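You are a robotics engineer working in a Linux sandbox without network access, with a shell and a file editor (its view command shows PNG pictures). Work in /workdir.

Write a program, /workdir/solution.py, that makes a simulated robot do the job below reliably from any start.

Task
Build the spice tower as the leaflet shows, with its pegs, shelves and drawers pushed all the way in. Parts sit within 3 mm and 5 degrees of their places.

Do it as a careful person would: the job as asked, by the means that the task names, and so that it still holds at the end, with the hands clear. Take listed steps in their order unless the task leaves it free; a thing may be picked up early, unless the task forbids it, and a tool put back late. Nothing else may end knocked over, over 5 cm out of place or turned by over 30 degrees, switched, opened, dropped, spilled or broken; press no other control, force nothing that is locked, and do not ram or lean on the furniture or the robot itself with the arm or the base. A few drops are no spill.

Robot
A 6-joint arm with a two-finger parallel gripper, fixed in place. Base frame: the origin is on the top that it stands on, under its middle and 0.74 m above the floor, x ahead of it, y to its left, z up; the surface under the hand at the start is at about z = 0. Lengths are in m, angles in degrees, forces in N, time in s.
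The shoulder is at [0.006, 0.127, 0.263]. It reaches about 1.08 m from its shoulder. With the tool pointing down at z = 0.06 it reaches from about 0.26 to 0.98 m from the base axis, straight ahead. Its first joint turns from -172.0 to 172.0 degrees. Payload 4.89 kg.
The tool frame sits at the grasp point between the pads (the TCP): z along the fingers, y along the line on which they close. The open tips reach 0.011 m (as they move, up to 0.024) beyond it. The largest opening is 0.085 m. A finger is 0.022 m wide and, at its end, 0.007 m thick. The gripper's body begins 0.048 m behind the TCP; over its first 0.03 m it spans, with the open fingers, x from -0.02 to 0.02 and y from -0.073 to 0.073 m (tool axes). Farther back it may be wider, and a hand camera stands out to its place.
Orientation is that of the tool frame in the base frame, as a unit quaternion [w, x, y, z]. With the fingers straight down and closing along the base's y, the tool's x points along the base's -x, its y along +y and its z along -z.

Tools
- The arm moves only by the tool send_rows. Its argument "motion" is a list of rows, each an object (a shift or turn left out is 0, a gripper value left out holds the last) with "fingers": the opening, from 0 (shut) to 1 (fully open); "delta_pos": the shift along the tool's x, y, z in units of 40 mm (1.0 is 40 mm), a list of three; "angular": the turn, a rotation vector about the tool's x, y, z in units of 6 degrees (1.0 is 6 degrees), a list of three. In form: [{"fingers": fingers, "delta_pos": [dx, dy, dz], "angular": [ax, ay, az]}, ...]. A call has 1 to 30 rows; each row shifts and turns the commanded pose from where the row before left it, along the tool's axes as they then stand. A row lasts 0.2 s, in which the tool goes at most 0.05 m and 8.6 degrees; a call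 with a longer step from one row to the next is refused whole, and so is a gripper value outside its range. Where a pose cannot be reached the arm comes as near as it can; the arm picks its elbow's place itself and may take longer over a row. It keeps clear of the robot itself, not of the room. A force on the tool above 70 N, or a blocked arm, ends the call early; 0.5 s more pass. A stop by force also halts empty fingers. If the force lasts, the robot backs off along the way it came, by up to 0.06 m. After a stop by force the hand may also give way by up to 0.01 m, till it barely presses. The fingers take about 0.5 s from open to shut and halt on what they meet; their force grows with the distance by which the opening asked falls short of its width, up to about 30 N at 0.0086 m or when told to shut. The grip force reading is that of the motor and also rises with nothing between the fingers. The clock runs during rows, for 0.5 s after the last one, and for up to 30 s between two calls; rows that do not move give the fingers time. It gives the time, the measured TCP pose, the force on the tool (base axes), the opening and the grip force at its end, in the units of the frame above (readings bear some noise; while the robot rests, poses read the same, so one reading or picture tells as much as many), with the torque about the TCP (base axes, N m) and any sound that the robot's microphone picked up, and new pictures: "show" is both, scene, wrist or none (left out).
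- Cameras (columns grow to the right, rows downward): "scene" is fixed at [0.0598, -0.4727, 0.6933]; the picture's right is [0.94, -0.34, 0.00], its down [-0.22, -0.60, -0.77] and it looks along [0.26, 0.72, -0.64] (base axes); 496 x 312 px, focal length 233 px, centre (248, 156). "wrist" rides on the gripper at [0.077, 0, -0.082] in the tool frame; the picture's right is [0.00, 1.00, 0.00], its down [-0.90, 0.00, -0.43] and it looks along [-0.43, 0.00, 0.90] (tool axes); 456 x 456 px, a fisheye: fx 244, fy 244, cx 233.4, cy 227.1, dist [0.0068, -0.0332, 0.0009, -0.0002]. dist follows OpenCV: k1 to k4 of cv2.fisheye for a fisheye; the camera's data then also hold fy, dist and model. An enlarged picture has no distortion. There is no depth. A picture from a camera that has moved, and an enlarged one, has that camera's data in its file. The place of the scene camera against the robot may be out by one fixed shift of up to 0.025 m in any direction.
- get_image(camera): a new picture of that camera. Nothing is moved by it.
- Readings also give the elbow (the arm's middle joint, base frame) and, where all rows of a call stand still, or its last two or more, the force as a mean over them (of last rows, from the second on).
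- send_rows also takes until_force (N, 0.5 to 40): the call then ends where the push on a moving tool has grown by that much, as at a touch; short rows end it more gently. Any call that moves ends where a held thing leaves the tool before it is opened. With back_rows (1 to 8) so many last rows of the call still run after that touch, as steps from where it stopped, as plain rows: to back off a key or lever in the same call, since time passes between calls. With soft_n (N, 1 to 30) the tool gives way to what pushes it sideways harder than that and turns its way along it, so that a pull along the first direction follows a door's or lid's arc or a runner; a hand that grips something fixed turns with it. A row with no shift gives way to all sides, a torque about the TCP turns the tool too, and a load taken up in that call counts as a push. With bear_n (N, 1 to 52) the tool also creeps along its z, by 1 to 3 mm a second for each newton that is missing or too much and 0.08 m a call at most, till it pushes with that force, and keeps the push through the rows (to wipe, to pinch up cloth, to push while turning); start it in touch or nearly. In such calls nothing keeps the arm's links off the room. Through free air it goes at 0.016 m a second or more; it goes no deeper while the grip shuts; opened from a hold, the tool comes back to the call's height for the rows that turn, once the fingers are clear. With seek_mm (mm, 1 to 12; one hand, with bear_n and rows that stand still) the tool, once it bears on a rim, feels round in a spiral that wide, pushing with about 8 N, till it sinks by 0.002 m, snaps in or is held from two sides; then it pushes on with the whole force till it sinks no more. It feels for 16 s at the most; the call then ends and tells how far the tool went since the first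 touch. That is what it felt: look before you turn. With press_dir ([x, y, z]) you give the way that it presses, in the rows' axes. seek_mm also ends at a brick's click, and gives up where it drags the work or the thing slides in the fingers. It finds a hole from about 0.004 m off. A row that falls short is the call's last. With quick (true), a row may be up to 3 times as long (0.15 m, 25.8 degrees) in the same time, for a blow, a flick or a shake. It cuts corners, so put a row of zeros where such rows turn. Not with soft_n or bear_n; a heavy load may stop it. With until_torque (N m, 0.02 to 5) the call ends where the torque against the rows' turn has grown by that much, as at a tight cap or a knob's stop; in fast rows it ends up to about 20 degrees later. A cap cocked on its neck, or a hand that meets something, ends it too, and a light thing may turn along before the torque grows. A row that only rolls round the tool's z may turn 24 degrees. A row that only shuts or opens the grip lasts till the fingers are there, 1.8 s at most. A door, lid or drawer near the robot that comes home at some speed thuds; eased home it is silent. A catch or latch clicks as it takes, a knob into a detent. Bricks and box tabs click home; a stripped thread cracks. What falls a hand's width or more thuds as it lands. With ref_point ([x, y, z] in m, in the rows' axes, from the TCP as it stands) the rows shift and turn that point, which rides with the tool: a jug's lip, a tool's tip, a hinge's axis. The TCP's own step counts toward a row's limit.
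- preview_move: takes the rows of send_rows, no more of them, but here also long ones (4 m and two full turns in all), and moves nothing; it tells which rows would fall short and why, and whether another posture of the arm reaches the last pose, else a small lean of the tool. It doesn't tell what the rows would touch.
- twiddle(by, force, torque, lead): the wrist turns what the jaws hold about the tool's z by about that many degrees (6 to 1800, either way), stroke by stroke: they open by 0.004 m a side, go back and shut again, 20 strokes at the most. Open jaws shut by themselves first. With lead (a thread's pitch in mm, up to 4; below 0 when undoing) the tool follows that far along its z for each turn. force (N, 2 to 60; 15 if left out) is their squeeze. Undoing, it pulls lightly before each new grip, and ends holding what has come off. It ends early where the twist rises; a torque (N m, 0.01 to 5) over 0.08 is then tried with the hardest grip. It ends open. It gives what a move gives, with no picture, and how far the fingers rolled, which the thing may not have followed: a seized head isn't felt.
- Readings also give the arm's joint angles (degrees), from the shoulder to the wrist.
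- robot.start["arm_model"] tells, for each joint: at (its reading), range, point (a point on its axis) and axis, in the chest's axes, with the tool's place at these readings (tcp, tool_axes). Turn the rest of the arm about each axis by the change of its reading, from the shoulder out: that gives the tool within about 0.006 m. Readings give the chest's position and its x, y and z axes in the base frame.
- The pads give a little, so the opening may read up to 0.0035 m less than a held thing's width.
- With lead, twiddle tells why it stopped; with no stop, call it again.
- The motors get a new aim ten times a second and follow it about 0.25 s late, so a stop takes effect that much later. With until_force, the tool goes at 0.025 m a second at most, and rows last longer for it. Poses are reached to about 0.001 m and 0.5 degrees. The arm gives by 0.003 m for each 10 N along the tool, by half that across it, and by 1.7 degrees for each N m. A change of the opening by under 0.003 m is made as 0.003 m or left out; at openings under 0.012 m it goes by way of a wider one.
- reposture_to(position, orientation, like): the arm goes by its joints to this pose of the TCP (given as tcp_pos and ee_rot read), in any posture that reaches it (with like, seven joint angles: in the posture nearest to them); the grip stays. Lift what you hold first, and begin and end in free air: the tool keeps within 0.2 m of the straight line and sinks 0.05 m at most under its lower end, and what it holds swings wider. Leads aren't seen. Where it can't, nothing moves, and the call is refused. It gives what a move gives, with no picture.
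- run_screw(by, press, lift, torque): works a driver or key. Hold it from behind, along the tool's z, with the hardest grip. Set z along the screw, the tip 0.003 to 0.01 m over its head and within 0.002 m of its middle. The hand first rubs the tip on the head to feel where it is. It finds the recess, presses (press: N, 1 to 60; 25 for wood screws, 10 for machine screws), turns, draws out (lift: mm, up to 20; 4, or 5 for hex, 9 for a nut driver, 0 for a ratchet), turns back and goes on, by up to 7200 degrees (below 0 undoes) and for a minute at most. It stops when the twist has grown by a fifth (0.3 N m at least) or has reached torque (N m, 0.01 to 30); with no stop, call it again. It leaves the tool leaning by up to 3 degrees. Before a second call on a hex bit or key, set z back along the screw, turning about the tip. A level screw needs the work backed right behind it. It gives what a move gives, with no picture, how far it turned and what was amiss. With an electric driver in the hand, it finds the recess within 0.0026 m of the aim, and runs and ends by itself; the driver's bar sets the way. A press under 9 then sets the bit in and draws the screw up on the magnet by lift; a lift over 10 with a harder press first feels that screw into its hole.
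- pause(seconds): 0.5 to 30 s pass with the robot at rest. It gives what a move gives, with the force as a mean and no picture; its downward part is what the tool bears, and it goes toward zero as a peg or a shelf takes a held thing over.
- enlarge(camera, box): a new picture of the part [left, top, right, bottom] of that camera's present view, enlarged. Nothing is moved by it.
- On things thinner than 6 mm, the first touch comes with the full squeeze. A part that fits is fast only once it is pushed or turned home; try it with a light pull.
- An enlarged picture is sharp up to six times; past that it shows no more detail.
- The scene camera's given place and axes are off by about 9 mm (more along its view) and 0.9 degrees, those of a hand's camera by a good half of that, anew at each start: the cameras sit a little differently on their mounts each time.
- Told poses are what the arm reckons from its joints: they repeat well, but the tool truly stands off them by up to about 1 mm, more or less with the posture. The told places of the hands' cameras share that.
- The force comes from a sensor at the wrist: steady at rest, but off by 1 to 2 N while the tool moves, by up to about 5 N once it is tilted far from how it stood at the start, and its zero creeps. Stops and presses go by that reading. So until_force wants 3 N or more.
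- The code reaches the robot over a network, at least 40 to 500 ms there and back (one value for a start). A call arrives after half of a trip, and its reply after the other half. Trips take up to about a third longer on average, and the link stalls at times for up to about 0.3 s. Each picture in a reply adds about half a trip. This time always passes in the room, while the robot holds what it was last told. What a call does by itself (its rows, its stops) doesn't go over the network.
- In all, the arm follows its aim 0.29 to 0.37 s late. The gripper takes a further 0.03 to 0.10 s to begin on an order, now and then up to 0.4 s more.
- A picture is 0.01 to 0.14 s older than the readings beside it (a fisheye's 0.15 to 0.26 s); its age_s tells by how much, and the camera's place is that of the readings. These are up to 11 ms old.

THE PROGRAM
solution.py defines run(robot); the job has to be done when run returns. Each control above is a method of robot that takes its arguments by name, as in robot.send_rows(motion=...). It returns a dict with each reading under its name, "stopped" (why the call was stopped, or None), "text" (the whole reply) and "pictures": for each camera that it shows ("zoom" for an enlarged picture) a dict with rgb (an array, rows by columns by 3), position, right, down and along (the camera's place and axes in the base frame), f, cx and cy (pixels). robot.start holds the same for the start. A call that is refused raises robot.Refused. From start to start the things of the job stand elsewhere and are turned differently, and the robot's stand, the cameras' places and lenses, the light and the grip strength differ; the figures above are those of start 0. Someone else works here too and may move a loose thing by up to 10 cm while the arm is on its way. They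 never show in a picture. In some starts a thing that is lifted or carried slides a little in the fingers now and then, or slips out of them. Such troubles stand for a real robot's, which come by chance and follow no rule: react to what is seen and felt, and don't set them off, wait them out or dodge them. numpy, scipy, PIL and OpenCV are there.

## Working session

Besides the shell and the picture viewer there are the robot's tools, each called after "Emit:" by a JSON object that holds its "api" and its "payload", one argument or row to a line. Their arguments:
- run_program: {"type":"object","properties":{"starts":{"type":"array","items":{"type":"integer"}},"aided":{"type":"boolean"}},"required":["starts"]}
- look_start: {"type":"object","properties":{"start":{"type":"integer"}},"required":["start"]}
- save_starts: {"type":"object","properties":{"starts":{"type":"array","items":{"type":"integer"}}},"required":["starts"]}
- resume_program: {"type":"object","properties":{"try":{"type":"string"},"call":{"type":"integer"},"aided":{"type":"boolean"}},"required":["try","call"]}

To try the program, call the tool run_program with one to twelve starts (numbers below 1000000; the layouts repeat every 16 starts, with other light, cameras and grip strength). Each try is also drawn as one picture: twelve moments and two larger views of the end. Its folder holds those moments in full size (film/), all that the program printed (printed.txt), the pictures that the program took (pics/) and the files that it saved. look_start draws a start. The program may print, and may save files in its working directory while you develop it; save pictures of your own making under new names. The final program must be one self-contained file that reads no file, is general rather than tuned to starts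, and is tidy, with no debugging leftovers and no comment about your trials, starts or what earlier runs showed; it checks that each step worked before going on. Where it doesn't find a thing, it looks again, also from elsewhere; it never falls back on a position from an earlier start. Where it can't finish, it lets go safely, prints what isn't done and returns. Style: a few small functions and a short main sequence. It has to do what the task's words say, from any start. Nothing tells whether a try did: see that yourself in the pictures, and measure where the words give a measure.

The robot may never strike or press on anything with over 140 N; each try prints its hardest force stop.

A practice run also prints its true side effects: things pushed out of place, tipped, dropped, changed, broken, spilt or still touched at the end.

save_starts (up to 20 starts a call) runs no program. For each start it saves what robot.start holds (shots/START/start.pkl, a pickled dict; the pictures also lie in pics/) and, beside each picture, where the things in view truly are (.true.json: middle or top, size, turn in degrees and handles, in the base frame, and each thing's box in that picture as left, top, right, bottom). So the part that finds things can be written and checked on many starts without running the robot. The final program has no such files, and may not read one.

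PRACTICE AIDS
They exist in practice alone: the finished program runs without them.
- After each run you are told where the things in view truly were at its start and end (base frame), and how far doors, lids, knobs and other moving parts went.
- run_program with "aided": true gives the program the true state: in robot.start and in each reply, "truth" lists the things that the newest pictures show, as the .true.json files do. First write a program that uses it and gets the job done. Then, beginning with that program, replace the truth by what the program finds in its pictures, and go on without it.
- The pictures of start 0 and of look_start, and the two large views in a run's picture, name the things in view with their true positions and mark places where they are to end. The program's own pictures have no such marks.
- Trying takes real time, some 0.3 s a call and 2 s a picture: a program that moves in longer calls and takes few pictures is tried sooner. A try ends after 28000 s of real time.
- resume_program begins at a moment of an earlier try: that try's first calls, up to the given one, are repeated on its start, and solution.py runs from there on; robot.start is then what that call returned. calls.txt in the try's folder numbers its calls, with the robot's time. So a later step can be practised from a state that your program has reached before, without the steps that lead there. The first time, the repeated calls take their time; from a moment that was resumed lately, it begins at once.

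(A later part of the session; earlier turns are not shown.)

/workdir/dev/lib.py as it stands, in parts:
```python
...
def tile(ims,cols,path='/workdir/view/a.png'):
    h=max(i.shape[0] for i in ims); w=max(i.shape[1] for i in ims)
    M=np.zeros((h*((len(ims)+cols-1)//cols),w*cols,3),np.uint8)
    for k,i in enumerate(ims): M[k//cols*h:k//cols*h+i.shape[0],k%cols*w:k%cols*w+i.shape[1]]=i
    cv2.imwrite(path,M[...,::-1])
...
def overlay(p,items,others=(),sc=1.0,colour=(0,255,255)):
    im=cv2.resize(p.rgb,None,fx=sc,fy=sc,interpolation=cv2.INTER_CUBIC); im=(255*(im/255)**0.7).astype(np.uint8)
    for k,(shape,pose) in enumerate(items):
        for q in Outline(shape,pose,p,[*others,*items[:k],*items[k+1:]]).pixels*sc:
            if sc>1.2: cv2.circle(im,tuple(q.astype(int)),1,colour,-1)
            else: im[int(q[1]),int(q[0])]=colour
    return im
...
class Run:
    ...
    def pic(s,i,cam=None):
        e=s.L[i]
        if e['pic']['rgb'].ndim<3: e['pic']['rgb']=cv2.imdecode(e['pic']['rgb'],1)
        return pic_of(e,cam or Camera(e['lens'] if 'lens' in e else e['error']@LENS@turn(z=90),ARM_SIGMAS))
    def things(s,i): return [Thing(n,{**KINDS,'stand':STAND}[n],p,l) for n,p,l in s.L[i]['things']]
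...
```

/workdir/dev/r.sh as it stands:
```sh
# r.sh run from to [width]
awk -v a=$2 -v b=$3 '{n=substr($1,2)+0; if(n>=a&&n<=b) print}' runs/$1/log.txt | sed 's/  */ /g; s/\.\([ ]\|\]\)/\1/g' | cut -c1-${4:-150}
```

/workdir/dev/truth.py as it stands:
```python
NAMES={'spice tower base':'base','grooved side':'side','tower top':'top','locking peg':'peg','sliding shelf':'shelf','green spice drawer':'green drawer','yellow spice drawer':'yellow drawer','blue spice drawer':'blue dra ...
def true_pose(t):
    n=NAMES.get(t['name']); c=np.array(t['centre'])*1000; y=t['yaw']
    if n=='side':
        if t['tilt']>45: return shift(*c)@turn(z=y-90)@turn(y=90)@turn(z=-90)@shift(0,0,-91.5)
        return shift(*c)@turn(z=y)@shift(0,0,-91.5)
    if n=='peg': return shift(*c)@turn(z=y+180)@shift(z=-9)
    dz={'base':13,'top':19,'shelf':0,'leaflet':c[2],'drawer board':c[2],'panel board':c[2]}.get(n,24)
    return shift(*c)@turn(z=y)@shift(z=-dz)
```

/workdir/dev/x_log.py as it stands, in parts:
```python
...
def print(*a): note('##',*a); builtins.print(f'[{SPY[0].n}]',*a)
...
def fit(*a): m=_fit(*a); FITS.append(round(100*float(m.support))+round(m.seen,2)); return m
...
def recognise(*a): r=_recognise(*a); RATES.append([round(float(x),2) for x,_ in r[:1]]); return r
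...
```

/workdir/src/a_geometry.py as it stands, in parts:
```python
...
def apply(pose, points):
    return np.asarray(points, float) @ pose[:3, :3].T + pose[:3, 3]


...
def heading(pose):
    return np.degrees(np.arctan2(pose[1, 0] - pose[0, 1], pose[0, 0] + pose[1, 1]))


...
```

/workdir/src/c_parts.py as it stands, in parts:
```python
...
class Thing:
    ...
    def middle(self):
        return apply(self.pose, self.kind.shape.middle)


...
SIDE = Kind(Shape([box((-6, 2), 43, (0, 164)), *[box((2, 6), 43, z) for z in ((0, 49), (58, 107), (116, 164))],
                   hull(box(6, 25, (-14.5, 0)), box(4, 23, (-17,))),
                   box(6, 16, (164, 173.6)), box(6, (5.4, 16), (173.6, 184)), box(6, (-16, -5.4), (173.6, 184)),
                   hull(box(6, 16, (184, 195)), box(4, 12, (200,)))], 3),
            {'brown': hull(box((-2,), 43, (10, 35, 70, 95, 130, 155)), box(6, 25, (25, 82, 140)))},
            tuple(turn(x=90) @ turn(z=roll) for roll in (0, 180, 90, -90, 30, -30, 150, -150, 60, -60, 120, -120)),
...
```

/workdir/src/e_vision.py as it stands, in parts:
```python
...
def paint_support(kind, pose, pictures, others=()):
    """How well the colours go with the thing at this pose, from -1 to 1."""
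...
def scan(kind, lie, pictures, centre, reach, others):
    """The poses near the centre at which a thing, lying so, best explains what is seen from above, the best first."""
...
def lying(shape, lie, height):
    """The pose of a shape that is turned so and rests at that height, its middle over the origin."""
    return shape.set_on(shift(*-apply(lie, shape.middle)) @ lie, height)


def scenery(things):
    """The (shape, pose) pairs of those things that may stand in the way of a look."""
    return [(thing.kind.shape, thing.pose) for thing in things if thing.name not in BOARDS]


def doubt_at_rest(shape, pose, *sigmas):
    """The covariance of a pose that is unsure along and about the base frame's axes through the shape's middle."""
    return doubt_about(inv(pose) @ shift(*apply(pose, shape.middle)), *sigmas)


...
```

View /workdir/runs/021_start14/film.png

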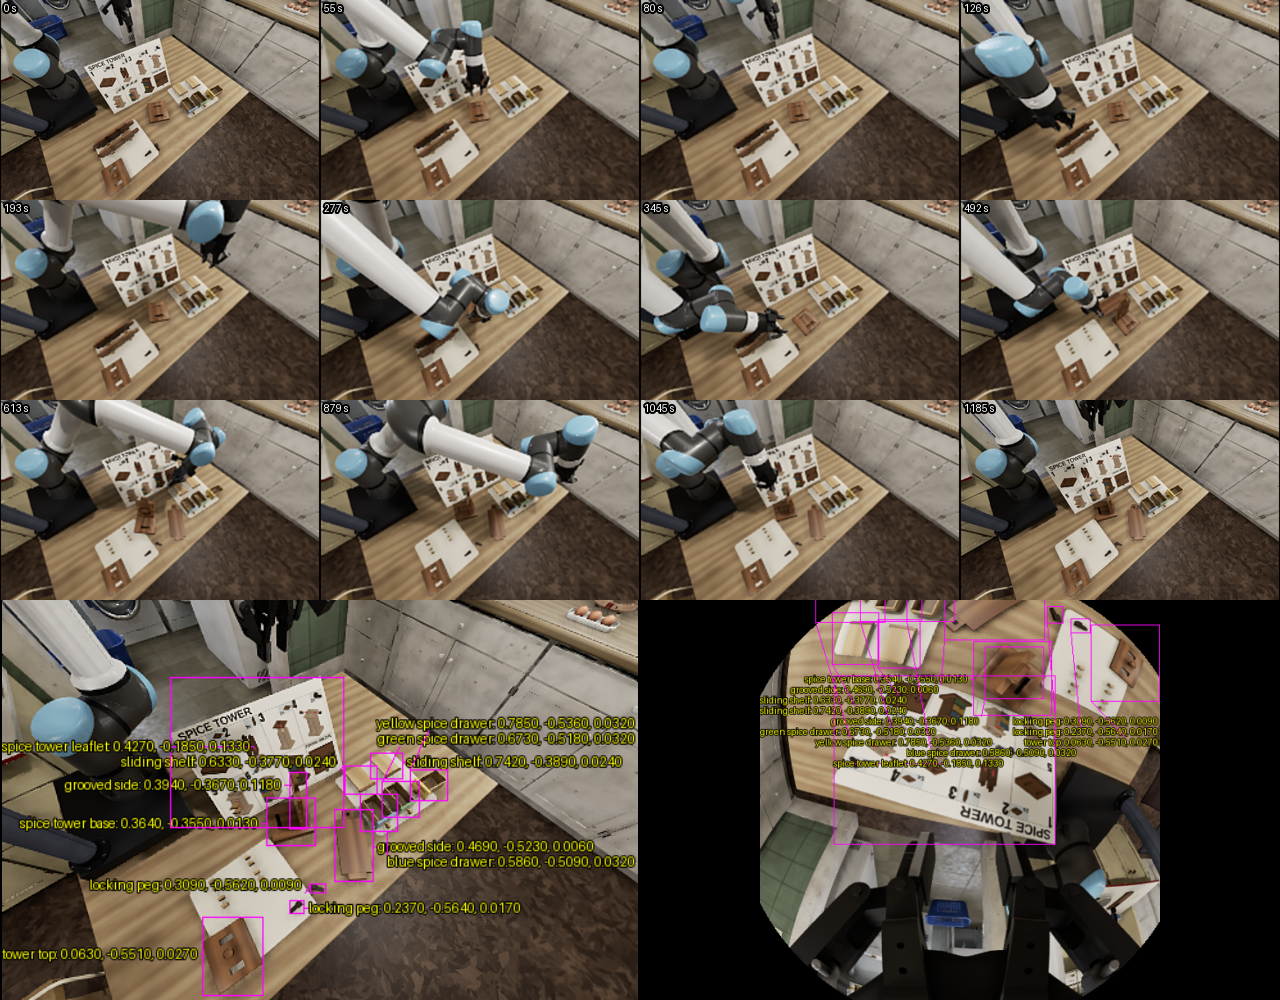

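```bash
cd /workdir && cat > /tmp/a.py <<'E'
exec(open('dev/lib.py').read())
R=Run('021_start14')
print([(i,e['tag']) for i,e in enumerate(R.L) if i>89])
P=[R.pic(93),R.pic(94)]
T=R.things(93); K=[t for t in T if not t.lost]
for t in T: print(t.name,t.middle.round(),t.lost)
print([ (t['name'],t['centre']) for t in R.L[93]['truth']])
lost=[t for t in T if t.lost][0]
t0=time.time()
res=recognise(SIDE,P,lost.middle,200,K); print(time.time()-t0)
print([(round(r,2),apply(p,SIDE.shape.middle).round().tolist()) for r,p in res[:8]])
tile([p.rgb for p in P],2)
E
python3 /tmp/a.py
```

```text
[(90, 'measure_hold'), (91, 'spot'), (92, 'spot'), (93, 'fit_part'), (94, 'fit_part'), (95, 'spot'), (96, 'spot'), (97, 'spot'), (98, 'spot'), (99, 'spot'), (100, 'spot'), (101, 'fit_part'), (102, 'fit_part'), (103, 'spot'), (104, 'spot'), (105, 'spot'), (106, 'spot'), (107, 'spot'), (108, 'spot'), (109, 'fit_part'), (110, 'fit_part'), (111, 'spot'), (112, 'spot'), (113, 'spot'), (114, 'spot'), (115, 'spot'), (116, 'spot'), (117, 'fit_part'), (118, 'fit_part'), (119, 'spot'), (120, 'spot'), (121, 'spot'), (122, 'spot'), (123, 'spot'), (124, 'spot'), (125, 'spot'), (126, 'spot'), (127, 'fit_part'), (128, 'fit_part'), (129, 'spot'), (130, 'spot'), (131, 'spot'), (132, 'spot'), (133, 'spot'), (134, 'spot'), (135, 'fit_part'), (136, 'fit_part'), (137, 'spot'), (138, 'spot'), (139, 'spot'), (140, 'spot'), (141, 'spot'), (142, 'spot'), (143, 'fit_part'), (144, 'fit_part'), (145, 'spot'), (146, 'spot'), (147, 'spot'), (148, 'spot'), (149, 'spot'), (150, 'spot'), (151, 'fit_part'), (152, 'fit_part'), (153, 'spot'), (154, 'spot'), (155, 'spot'), (156, 'spot'), (157, 'spot'), (158, 'spot'), (159, 'spot'), (160, 'spot'), (161, 'confirm'), (162, 'confirm'), (163, 'measure_hold'), (164, 'measure_hold'),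 (165, 'spot'), (166, 'spot')]
stand [ 10. -32. 600.] False
base [ 380. -498.   13.] False
leaflet [ 504. -190.  142.] False
panel board [ 160. -479.   12.] False
drawer board [ 681. -455.   10.] False
top [  65. -549.   27.] False
side [ 360. -472.  117.] False
side [ 429. -346.   30.] True
peg [ 238. -564.   16.] False
peg [ 296. -569.    8.] False
shelf [ 633. -377.   24.] False
shelf [ 742. -388.   23.] False
blue drawer [ 586. -507.   31.] False
green drawer [ 673. -516.   31.] False
yellow drawer [ 786. -535.   31.] False
[('spice tower base', [0.323, -0.426, 0.017]), ('grooved side', [0.469, -0.523, 0.006]), ('locking peg', [0.309, -0.562, 0.009]), ('sliding shelf', [0.633, -0.377, 0.024]), ('grooved side', [0.352, -0.401, 0.12]), ('locking peg', [0.237, -0.564, 0.017]), ('sliding shelf', [0.742, -0.389, 0.024]), ('tower top', [0.063, -0.551, 0.027]), ('green spice drawer', [0.673, -0.518, 0.032]), ('yellow spice drawer', [0.785, -0.536, 0.032]), ('blue spice drawer', [0.586, -0.509, 0.032]), ('spice tower leaflet', [0.507, -0.193, 0.133]), ('tower drawer board', [0.68, -0.456, 0.01]), ('tower panel board', [0.16, -0.479, 0.012])]
17.738906145095825
[(np.float64(0.14), [481.0, -505.0, 24.0]), (np.float64(0.13), [241.0, -321.0, 55.0]), (np.float64(0.11), [262.0, -366.0, 51.0]), (np.float64(0.1), [240.0, -320.0, 56.0]), (np.float64(0.1), [484.0, -503.0, 34.0]), (np.float64(0.07), [275.0, -322.0, 52.0]), (np.float64(0.06), [301.0, -366.0, 51.0]), (np.float64(0.05), [301.0, -333.0, 57.0])]
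```

View /workdir/view/a.png

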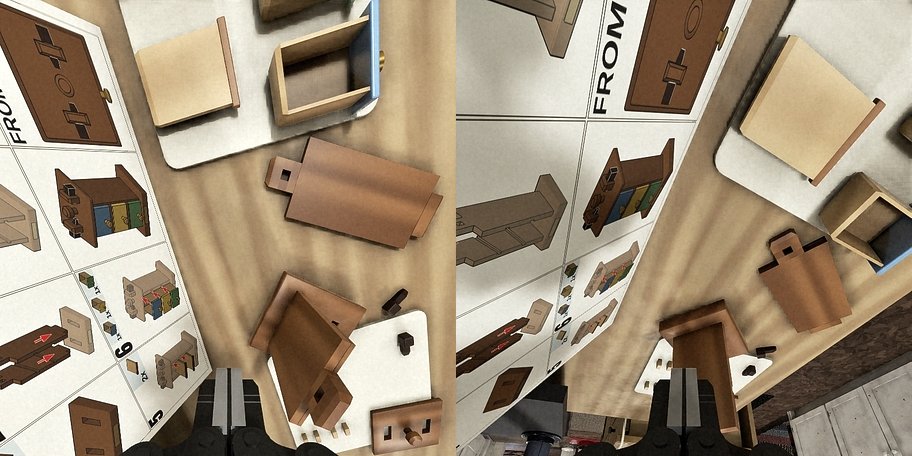

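```bash
cd /workdir && cat > /tmp/a.py <<'E'
exec(open('dev/lib.py').read())
R=Run('021_start14')
P=[R.pic(95),R.pic(96)]
T=R.things(95); K=[t for t in T if not t.lost]
print([t for t in R.L[95]['truth'] if 'side' in t['name']])
place=np.array([480,-505,24.])
others=scenery(K); tall=[o for o in others if o[0].radius>150]
sh=SIDE.shape
for rank in (2,3):
    g=list(itertools.islice(scan(SIDE,lying(sh,SIDE.lies[rank],10.7),P,place,45,tall),3))
    for p in g:
        m=fit(sh,p,doubt_at_rest(sh,p,3,3,5,.5,.5,3),P,others)
        print(rank,apply(p,sh.middle).round(),heading(p).round(),apply(m.pose,sh.middle).round(),round(m.support,2),round(paint_support(SIDE,m.pose,P,others),2))
    if rank==2: a=g[0]
    else: b=g[0]
tile([overlay(p,[(sh,q)]) for p in P for q in (a,b)],4)
E
python3 /tmp/a.py
```

```text
[{'name': 'grooved side', 'centre': [0.469, -0.523, 0.006], 'size': [0.012, 0.086, 0.217], 'yaw': -117.0, 'tilt': 90, 'foot_top_z': [0.0, 0.012]}, {'name': 'grooved side', 'centre': [0.352, -0.401, 0.12], 'size': [0.012, 0.086, 0.217], 'yaw': 47.0, 'tilt': 3, 'foot_top_z': [0.01, 0.23]}]
2 [ 472. -518.   17.] -120.0 [ 470. -522.    6.] 0.3 0.45
2 [ 472. -518.   17.] 60.0 [ 471. -521.    7.] 0.11 0.66
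2 [ 490. -492.   17.] 60.0 [ 491. -490.    6.] 0.15 0.28
3 [ 472. -518.   17.] 55.0 [ 470. -522.    6.] 0.45 0.41
3 [ 472. -518.   17.] -120.0 [ 471. -522.   10.] 0.12 0.68
3 [ 458. -542.   17.] -120.0 [ 459. -538.    6.] 0.1 0.4
```

View /workdir/view/a.png

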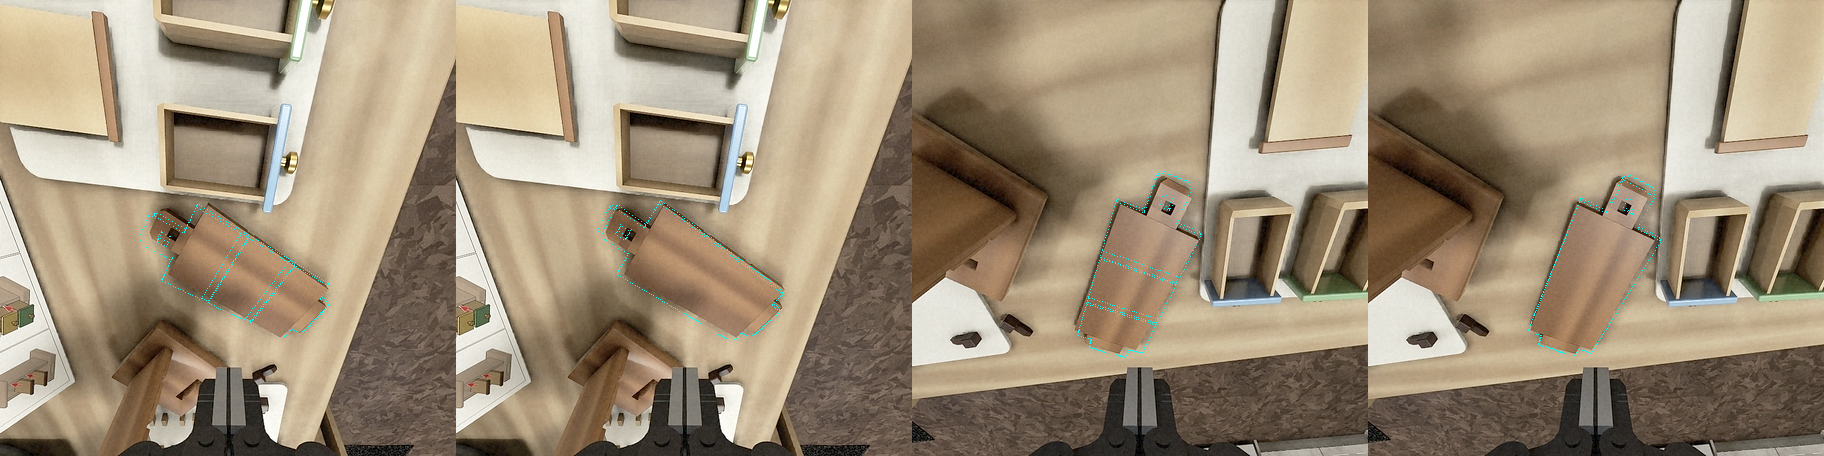

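```bash
cd /workdir && dev/r.sh 021_start9 254 330 150 | grep -v "tower \[" | head -40; cat dev/show2.py
```

```text
[256 p91 t584] hold [39.69, 39.68, 40.71, 39.69, 39.7] [-0.3 0 -0.3 -0 -0 0 ] err[ 1.1 0.1 -1 ] tilt 90.2/90
[256 p91 t584] lay_down
[257 p91 t588] stop stopped in row 16: the held thing left the tool; the command None
[257 p91 t588] done w 0.00
[257 p91 t588] ## Setback: the peg slipped out of the fingers.
[257 p91 t588] STEP 4 peg cpu 138.82
[261 p93 t597] spot peg False [-0.09] [ 613 -464 11] 
[269 p97 t622] spot peg True [0.36] [ 449 -346 8] err[ 7.9 -21.5 -0.6] tilt 0.0/0
[269 p97 t622] take peg 78
[272 p98 t631] confirm peg [13.45] [ 0 0 -0 0 -0 -0] err[ 7.9 -21.5 -0.6] tilt 0.0/0
[272 p98 t631] ## Setback: the peg is not where it was.
[272 p98 t631] STEP 4 peg cpu 158.28
[276 p100 t638] spot peg True [0.37] [ 455 -370 8] err[ 1.1 -0.3 -0.5] tilt 1.1/0
[276 p100 t638] take peg 83
[279 p101 t649] confirm peg [20.68] [ 0.8 0.2 -0.1 -0 -0 -0.4] err[ 0.7 0.4 -0.6] tilt 1.1/0
[281 p101 t654] ease -0.40 off [-0.3 -0.1 0.2 0 -0 0.1] F [0.2 0.3 0.2]
[282 p102 t654] confirm peg [19.64] [ 0 0 -0 0 -0 0] err[ 0.7 0.4 -0.6] tilt 1.1/0
[284 p102 t658] ## Setback: the peg is not where it was.
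[284 p102 t658] STEP 4 peg cpu 165.42
[288 p104 t664] spot peg True [0.43] [ 448 -348 8] err[ 1.2 0.7 -0.6] tilt 0.1/0
[288 p104 t664] take peg 83
[291 p105 t674] confirm peg [21.61] [-0.4 0.5 0.1 0 0 0.4] err[ 0.8 0.2 -0.5] tilt 0.1/0
[293 p105 t679] ease -0.15 off [-0.2 -0.1 0.1 -0.1 0.1 0.1] F [ 0.3 -0 0.2]
[294 p106 t679] confirm peg [19.62] [ 0 0 0 -0 0 0] err[ 0.8 0.2 -0.5] tilt 0.1/0
[296 p106 t682] ## Setback: the peg is not where it was.
[296 p106 t682] STEP 4 peg cpu 172.44
[300 p108 t688] spot peg True [0.43] [ 448 -348 8] err[ 1.2 0.5 -0.7] tilt 0.1/0
[300 p108 t688] take peg 83
[303 p109 t699] confirm peg [25.61] [0 0.3 0 0 0 0.4] err[ 1 0.5 -0.7] tilt 0.1/0
[305 p109 t704] ease -0.39 off [-0.1 0.1 0.2 0 -0.1 -0 ] F [ 0.1 -0.8 -0.3]
[306 p110 t704] confirm peg [19.61] [ 0 0 -0 0 0 0] err[ 1 0.5 -0.7] tilt 0.1/0
[308 p110 t707] ## Setback: the peg is not where it was.
[308 p110 t707] STEP 4 peg cpu 179.44
[312 p112 t713] spot peg True [0.43] [ 448 -348 8] err[ 1.2 0.5 -0.7] tilt 0.1/0
[312 p112 t713] take peg 83
[315 p113 t722] confirm peg [22.62] [-0.1 0.2 0 0 0 0.5] err[ 1.1 0.4 -0.7] tilt 0.1/0
[317 p113 t727] ease -0.05 off [-0.2 0.1 0 0.1 0 -0.1] F [-0.4 -0.2 0.4]
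[318 p114 t727] confirm peg [21.61] [-0.1 0.3 0.1 0 0 0.1] err[ 0.8 0.2 -0.6] tilt 0.1/0
[321 p115 t730] hold [33.43, 33.43, 33.43, 33.43, 33.43] [ 0 0.1 -0 -0 -0 0 ] err[ 0.3 0.1 -1 ] tilt 0.2/0
[321 p115 t730] lay_down
"show2.py run:i ... : pictures of several runs with the believed things drawn in (raw with r suffix)"
exec(open('/workdir/dev/lib.py').read())
ims=[]; RS={}
for a in sys.argv[1:]:
    r,i=a.split(':'); raw=i.endswith('r'); i=int(i.rstrip('r')); R=RS[r]=RS.get(r) or Run(r)
    p=R.pic(i); e=R.L[i]; T=R.things(i); n=R.L[min(i+1,len(R.L)-1)]
    it=[(t.kind.shape,t.pose) for t in T if not t.lost and t.name not in ('stand',*BOARDS) and not (t.name==e['load'])]
    if e['load']: it.append((KINDS[e['load']].shape,e['T']@(n['hold'] if n['load'] else e['hold'])))
    im=overlay(p,[] if raw else it); cv2.putText(im,f"{a} {e['tag']}",(4,14),0,.5,(255,0,255),1); ims.append(im)
tile(ims,min(3,len(ims)))
```

```bash
cd /workdir && dev/r.sh 021_start0 60 400 140 | grep -E "##|take|STEP|spot peg|lay_down" | head -50
```

```text
[78 p37 t237] take base 0
[87 p40 t265] lay_down
[103 p45 t301] STEP 0 side cpu 111.32
[103 p45 t301] take side 0
[130 p54 t357] STEP 1 side cpu 114.52
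[130 p54 t357] take side 0
[158 p63 t412] STEP 2 top cpu 118.09
[158 p63 t412] take top 0
[188 p72 t471] STEP 3 peg cpu 122.00
[188 p72 t471] ## Setback: the peg cannot be taken the right way.
[188 p72 t471] STEP 3 peg cpu 123.95
[192 p74 t484] spot peg True [0.43] [ 616 -109 6] err[-0.3 0.8 -0.6] tilt 90.0/90
[196 p76 t494] spot peg False [0.17] [ 616 -108 7] 
[204 p80 t521] spot peg True [0.53] [ 547 -176 16] err[ 1.2 0.9 -0.5] tilt 0.2/0
[204 p80 t521] take peg 0
[216 p85 t544] ## Setback: the peg does not sit right in the fingers.
[216 p85 t544] lay_down
[224 p86 t561] STEP 3 peg cpu 146.12
[224 p86 t561] take peg 0
[261 p96 t625] STEP 4 peg cpu 149.36
[261 p96 t625] take peg 200
[262 p96 t633] ## Setback: there is no clear way for the arm.
[262 p96 t633] STEP 4 peg cpu 155.25
[266 p98 t644] spot peg True [0.43] [ 616 -109 6] err[-0.4 0.7 -0.6] tilt 90.1/90
[266 p98 t644] take peg 200
[275 p101 t670] lay_down
[275 p101 t670] ## Setback: there is no clear way for the arm.
[275 p101 t670] lay_down
[283 p102 t685] STEP 4 peg cpu 168.26
[287 p104 t695] spot peg True [0.46] [ 617 -109 6] err[-0.9 0.3 -0.6] tilt 90.0/90
[287 p104 t695] take peg 200
[288 p104 t707] ## Setback: there is no clear way for the arm.
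[288 p104 t707] STEP 4 peg cpu 182.51
[292 p106 t713] spot peg True [0.45] [ 616 -109 6] err[-1.2 0.7 -0.5] tilt 90.0/90
[292 p106 t713] take peg 200
[301 p109 t737] lay_down
[301 p109 t737] ## Setback: there is no clear way for the arm.
[301 p109 t737] lay_down
[309 p110 t752] STEP 4 peg cpu 194.94
[313 p112 t761] spot peg True [0.44] [ 617 -109 7] err[-0.5 1.2 -0.5] tilt 90.0/90
[313 p112 t761] take peg 200
[314 p112 t774] ## Setback: there is no clear way for the arm.
[314 p112 t774] STEP 4 peg cpu 209.34
[318 p114 t780] spot peg True [0.45] [ 615 -109 6] err[-0.4 1.2 -0.5] tilt 90.0/90
[318 p114 t780] take peg 200
[327 p117 t805] lay_down
[327 p117 t805] ## Setback: there is no clear way for the arm.
[327 p117 t805] ## Not done: peg, shelf, shelf, green drawer, yellow drawer, blue drawer
[327 p117 t805] lay_down
[335 p118 t820] ## Setback: there is no clear way for the arm.
```

```bash
cd /workdir && python3 dev/show2.py 021_start9:96 021_start9:101 021_start9:102 021_start0:83r 021_start0:84 021_start0:85; dev/r.sh 021_start9 320 340 150 | head; dev/r.sh 021_start0 205 216 150;  dev/r.sh 021_start0 260 276 150; grep -n "hold \[" runs/021_start28/log.txt | sed -n 12,24p | cut -c1-150
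```

```text
[321 p115 t730] hold [33.43, 33.43, 33.43, 33.43, 33.43] [ 0 0.1 -0 -0 -0 0 ] err[ 0.3 0.1 -1 ] tilt 0.2/0
[321 p115 t730] lay_down
[321 p115 t730] done w 14.10
[321 p115 t730] ## Setback: there is no clear way for the arm.
[321 p115 t730] ## Not done: peg, shelf, shelf, green drawer, yellow drawer, blue drawer
[321 p115 t730] lay_down
[323 p116 t733] hold [35.44, 35.44, 35.44, 35.44, 35.43] [ 0.1 0.1 -0 -0 -0 0 ] err[ 0.4 0.2 -1.3] tilt 0.2/0
[327 p116 t740] stop stopped in row 3: the force on the tool changed by as much a None
[327 p116 t740] ease 0.97 off [ 0 0 0 0 -0 -0] F [-0.4 -0.4 0 ] [-0.6 -0.4 0.1] [-0.4 -0.3 0 ]
[329 p116 t744] done w 24.00
[207 p81 t530] confirm peg [38.5] [-0.1 -0.4 -0 0 0 -0.2] err[ 1.1 0.5 -0.5] tilt 0.2/0
[209 p81 t535] ease -0.10 off [-0.1 0.1 0.1 -0 -0.1 -0 ] F [ 0.4 -0.4 0.4]
[210 p82 t535] confirm peg [42.45] [ 0.1 0.1 0.1 -0 0 0.1] err[ 1.2 0.6 -0.5] tilt 0.2/0
[213 p83 t538] hold [41.24, 41.24, 41.24, 40.24, 41.24] [ 0 0 0 -0 0 -0] err[ 0.9 -0.4 -0.9] tilt 0.0/0
[213 p83 t538] insert
[215 p84 t544] tower [40.1, 41.1] [-1.1 -0.1 -0.2 0.1 0.1 -0.1] err[ 0.1 0.9 -0.2] tilt 0.1/0
[216 p85 t544] hold [19.25, 19.25, 19.25, 19.25, 19.25] [ 0 0 0 -0 0 -0] err[ 0.6 -0.5 -0.7] tilt 0.3/0
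[216 p85 t544] done w 14.00
[216 p85 t544] ## Setback: the peg does not sit right in the fingers.
[216 p85 t544] lay_down
[261 p96 t625] tower [42.25, 41.25] [ 0.3 0.5 -0.2 0 0.1 0.4] err[ 0.5 0.6 -0.7] tilt 0.1/0
[261 p96 t625] tower [43.33, 43.33] [ 0.7 0 0.1 0.1 -0.1 -0.1] err[ 1 0.1 -0.6] tilt 0.1/0
[261 p96 t625] inspect peg [38.47, 38.47] [-0.8 -0.4 -0.2 -0.1 -0.3 0.1] err[ 0.1 0.4 -1 ] tilt 0.3/0
[261 p96 t625] STEP 4 peg cpu 149.36
[261 p96 t625] take peg 200
[262 p96 t633] ## Setback: there is no clear way for the arm.
[262 p96 t633] STEP 4 peg cpu 155.25
[266 p98 t644] spot peg True [0.43] [ 616 -109 6] err[-0.4 0.7 -0.6] tilt 90.1/90
[266 p98 t644] take peg 200
[269 p99 t661] confirm peg [30.59] [0 0 0.8 0 0.3 0 ] err[ 0.2 1.1 -0.6] tilt 90.1/90
[271 p99 t666] ease -0.21 off [ 0.1 0.3 0.1 -0.1 0.1 0.2] F [-0.8 -0.3 0.3]
[272 p100 t666] confirm peg [29.57] [ 0.1 -0 -0.3 -0 0 -0 ] err[-0.1 1.1 -0.6] tilt 90.1/90
[275 p101 t670] hold [36.49, 36.49, 36.49, 36.49, 36.49] [ 0 0.1 0 -0 0 0 ] err[-0.4 0.4 -0.2] tilt 90.4/90
[275 p101 t670] lay_down
[275 p101 t670] done w 18.00
[275 p101 t670] ## Setback: there is no clear way for the arm.
[275 p101 t670] lay_down
80:[194 p75 t462]  hold [40.39, 40.39, 40.39, 40.39, 40.39] [ 0.4  0.   0.1  0.3 -0.8 -0.4] err[ 0.3  0.1 -0.1] tilt 0.3/1
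81:[196 p76 t466]  hold [38.39, 38.39, 38.39, 38.39, 38.39] [ 0.5  0.1  0.1  0.3 -0.9 -0.4] err[ 0.2 -0.1  0.3] tilt 0.4/1
93:[220 p82 t509]  hold [39.24, 39.24, 39.24, 39.24, 39.24] [-0.1 -0.  -0.  -0.   0.   0. ] err[ 0.3 -0.2 -0.9] tilt 0.2/0
96:[223 p84 t513]  hold [19.24, 19.24, 19.24, 19.24, 19.24] [-0.1 -0.  -0.  -0.   0.   0. ] err[ 0.6  0.  -0.6] tilt 0.3/0
100:[225 p85 t518]  hold [38.24, 38.24, 38.24, 38.24, 36.24] [-0.1  0.  -0.  -0.   0.  -0. ] err[ 0.  -0.5 -0.7] tilt 0.2/0
108:[240 p88 t538]  hold [39.24, 39.24, 39.24, 39.24, 39.24] [-0.1  0.  -0.1 -0.   0.  -0. ] err[-0.6  0.4 -0.4] tilt 0.3/0
111:[243 p90 t543]  hold [-12.76, 13.24, 9.24, 10.24, 13.25] [-0.1  0.  -0.1 -0.   0.  -0. ] err[0.6 0.2 2.8] tilt 0.0/2
115:[245 p91 t548]  hold [-7.76, 32.24, 22.24, 23.24, 33.25] [-0.1  0.   2.3  0.   0.   0. ] err[ 0.1 -0.1  0.1] tilt 0.3/2
124:[260 p94 t568]  hold [37.24, 39.24, 38.24, 38.24, 38.24] [ 0.1 -0.   0.1  0.   0.   0. ] err[ 0.5 -0.2  0.2] tilt 0.0/0
127:[263 p96 t572]  hold [17.24, 17.24, 17.24, 17.24, 17.24] [ 0.1 -0.   0.1  0.   0.   0. ] err[-0.   0.3  0.5] tilt 0.2/0
131:[265 p97 t577]  hold [37.24, 38.24, 37.24, 37.24, 37.24] [ 0.2 -0.   0.3  0.  -0.   0. ] err[ 0.6 -0.   0.9] tilt 0.2/0
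139:[280 p100 t598]  hold [38.24, 39.24, 38.24, 38.24, 37.24] [ 0.1  0.   0.1 -0.   0.   0. ] err[-0.3  0.1  0. ] tilt 0.2/0
142:[283 p102 t602]  hold [14.24, 14.24, 15.24, 15.24, 15.24] [ 0.1  0.   0.1 -0.   0.   0. ] err[-0.1 -0.3  0.8] tilt 0.1/1
```

View /workdir/view/a.png

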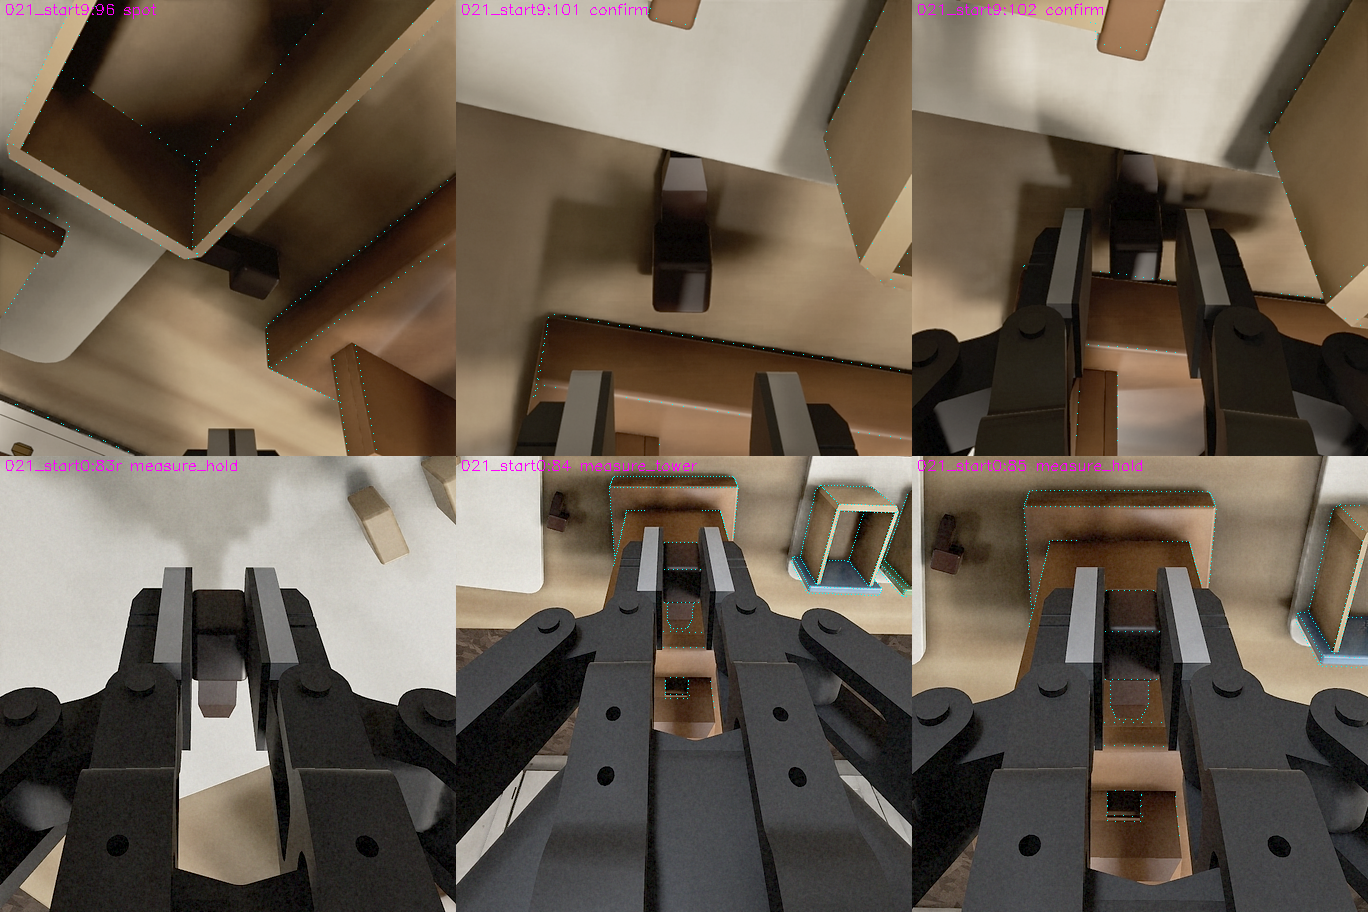

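```bash
cd /workdir && grep -h " confirm " runs/019_*/log.txt runs/020_*/log.txt runs/021_*/log.txt | sed 's/  */ /g' | python3 -c "
import sys,re
import numpy as np
for l in sys.stdin:
    m=re.search(r'confirm (.*?) \[(-?[\d.]+)\].*err\[(.*?)\]',l)
    if not m: continue
    s=float(m[2]); e=np.linalg.norm([float(x) for x in m[3].split()])
    if s<24 or e>3: print(m[1],int(s//1),round(e),end=' | ')
"; cat dev/t10.py; cat dev/ed.py
```

```text
peg 29 3 | peg 0 95 | peg 22 3 | peg 18 0 | peg 22 2 | peg 23 0 | peg 19 2 | peg 12 2 | peg 15 1 | peg 12 2 | leaflet 8 53 | side 42 9 | side 36 9 | peg 19 2 | peg 18 2 | peg 10 2 | peg 17 2 | peg 16 2 | peg 13 1 | leaflet 18 3 | leaflet 33 4 | leaflet 24 4 | leaflet 34 5 | leaflet 24 5 | leaflet 28 5 | leaflet 21 6 | side 22 1 | side 39 3 | leaflet 29 4 | leaflet 36 5 | leaflet 31 4 | leaflet 39 5 | base 1 74 | leaflet 30 3 | leaflet 39 4 | leaflet 38 4 | leaflet 29 6 | leaflet 37 6 | leaflet 33 4 | leaflet 37 5 | leaflet 33 6 | leaflet 37 6 | peg 1 6 | leaflet 36 5 | leaflet 39 6 | leaflet 31 4 | leaflet 35 4 | leaflet 35 3 | leaflet 39 4 | leaflet 28 4 | leaflet 38 5 | leaflet 31 4 | leaflet 41 6 | leaflet 28 5 | leaflet 35 6 | leaflet 30 4 | leaflet 39 5 | leaflet 30 4 | leaflet 36 4 | leaflet 35 4 | leaflet 41 5 | leaflet 30 3 | leaflet 39 4 | yellow drawer 0 82 | leaflet 34 4 | leaflet 42 5 | leaflet 32 5 | leaflet 35 6 | green drawer 0 51 | leaflet 36 5 | leaflet 41 5 | leaflet 33 4 | leaflet 35 4 | yellow drawer 34 3 | leaflet 31 4 | leaflet 39 4 | peg 13 23 | peg 20 1 | peg 19 1 | peg 21 1 | peg 19 1 | peg 19 1 | peg 22 1 | peg 21 1 | "t10.py n_random layout... : dry run of the whole plan incl. regrips"
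exec(open('/workdir/dev/lib.py').read())
import os
np.set_printoptions(precision=0,suppress=True,linewidth=200)
def settle(kind,pose):
    lie=max(kind.lies,key=lambda l:l[2,:3]@pose[2,:3]); R=(pose@inv(lie))
    return shift(*apply(pose,kind.shape.middle)[:2],0)@turn(z=heading(R))@lying(kind.shape,lie,8*(kind.shape.foot(pose)>7.5))
def chain(arm,loose,seat):
    out=[]
    for _ in range(5):
        t,fitting,g=choose_part(arm,loose,seat)
        if g: return t,out+[f'G{t.kind.grips.index(g)}']
        for t in loose:
            p=regrip_plan(arm,t,takers(arm,t),fitting)
            if p: t.pose=settle(t.kind,p[1]); out.append(f'r{t.kind.grips.index(p[0])}'); break
        else: break
    return loose[0],out+['NONE']
def setup(l):
    arm=Arm(Fake(l)); T=layout(l); T.sort(key=lambda t:t.name!='panel board'); arm.things+=T; g={t.name:t for t in T}
    home=g['leaflet'].pose
    for d in (0,80,-80,100,-100,140,-140,180,-180):
        if not hinders(arm,g['leaflet'],home@shift(y=20*(d!=0))@shift(d)): break
    g['leaflet'].pose=home@shift(d); b=g['base']; f=f'/tmp/site{l}.pkl'
    if not os.path.exists(f): pickle.dump(b.pose if workable(arm,b.pose,3) else choose_site(arm,b)[1],open(f,'wb'))
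    b.pose=pickle.load(open(f,'rb'))
    return arm,T,g
if __name__=='__main__' and len(sys.argv)>2:
  rng=np.random.default_rng(1)
  for l in map(int,sys.argv[2:]):
    arm,T,g=setup(l); t0=time.time(); left=list(T); out=[]; extra=[]
    site=g['base'].pose; stage=staged(arm, arm.things + [Thing('tower', assembly(3), site)])
    for (name,kind,place),t in itertools.product(PLAN[3:],T):
        if t.name==name and not takers(stage,t) and takers(arm,t):
            p=regrip_plan(stage,t,takers(arm,t),fitting_grips(stage,t,site@place)); out.append(f"early {name} {p and kind.grips.index(p[0])}")
            if p: t.pose=settle(kind,p[1])
    for n,(name,kind,place) in enumerate(PLAN):
        seat=g['base'].pose@place; loose=[t for t in left if t.name==name]
        for k in range(int(sys.argv[1]) if n in (1,4,8) else 0):
            t=loose[0]; keep=t.pose
            for _ in range(50):
                li=rng.integers(len(kind.lies)) if kind is not SIDE else 2+rng.integers(2); f=rng.uniform(0,.7); xy=keep[:2,3]*(1-f)+f*seat[:2,3]+rng.normal(0,35,2)
                onb=any(encloses(b.kind.shape,b.pose,np.r_[xy,4]) for b in T if b.name in BOARDS)
                t.pose=shift(*xy)@turn(z=rng.uniform(0,360))@lying(kind.shape,kind.lies[li],8*onb)
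                if free_space(arm,t,shift(z=9-8*onb)@t.pose)>0.5: break
            t1=time.time(); d=norm(xy-seat[:2,3]); extra.append(f'{name[:2]}{li}@{d:.0f}:'+''.join(chain(arm,[t],seat)[1])+f'({time.time()-t1:.0f}s)'); t.pose=keep
        t,c=chain(arm,loose,seat); out.append(name[:2]+':'+''.join(c)); left.remove(t); t.pose=seat
    print(l,*out,round(time.time()-t0),*extra,flush=True)
def sub(f,a,b,n=1):
    s=open(f).read(); assert a in s,(f,a); open(f,'w').write(s.replace(a,b) if n==0 else s.replace(a,b,n))
def cut(f,a,b,new):
    s=open(f).read(); i=s.index(a); j=s.index(b,i) if b else len(s); open(f,'w').write(s[:i]+new+s[j:])
A,B,C,D,E,F,G,H,I=sorted(__import__('glob').glob('/workdir/src/[a-i]_*.py'))
```

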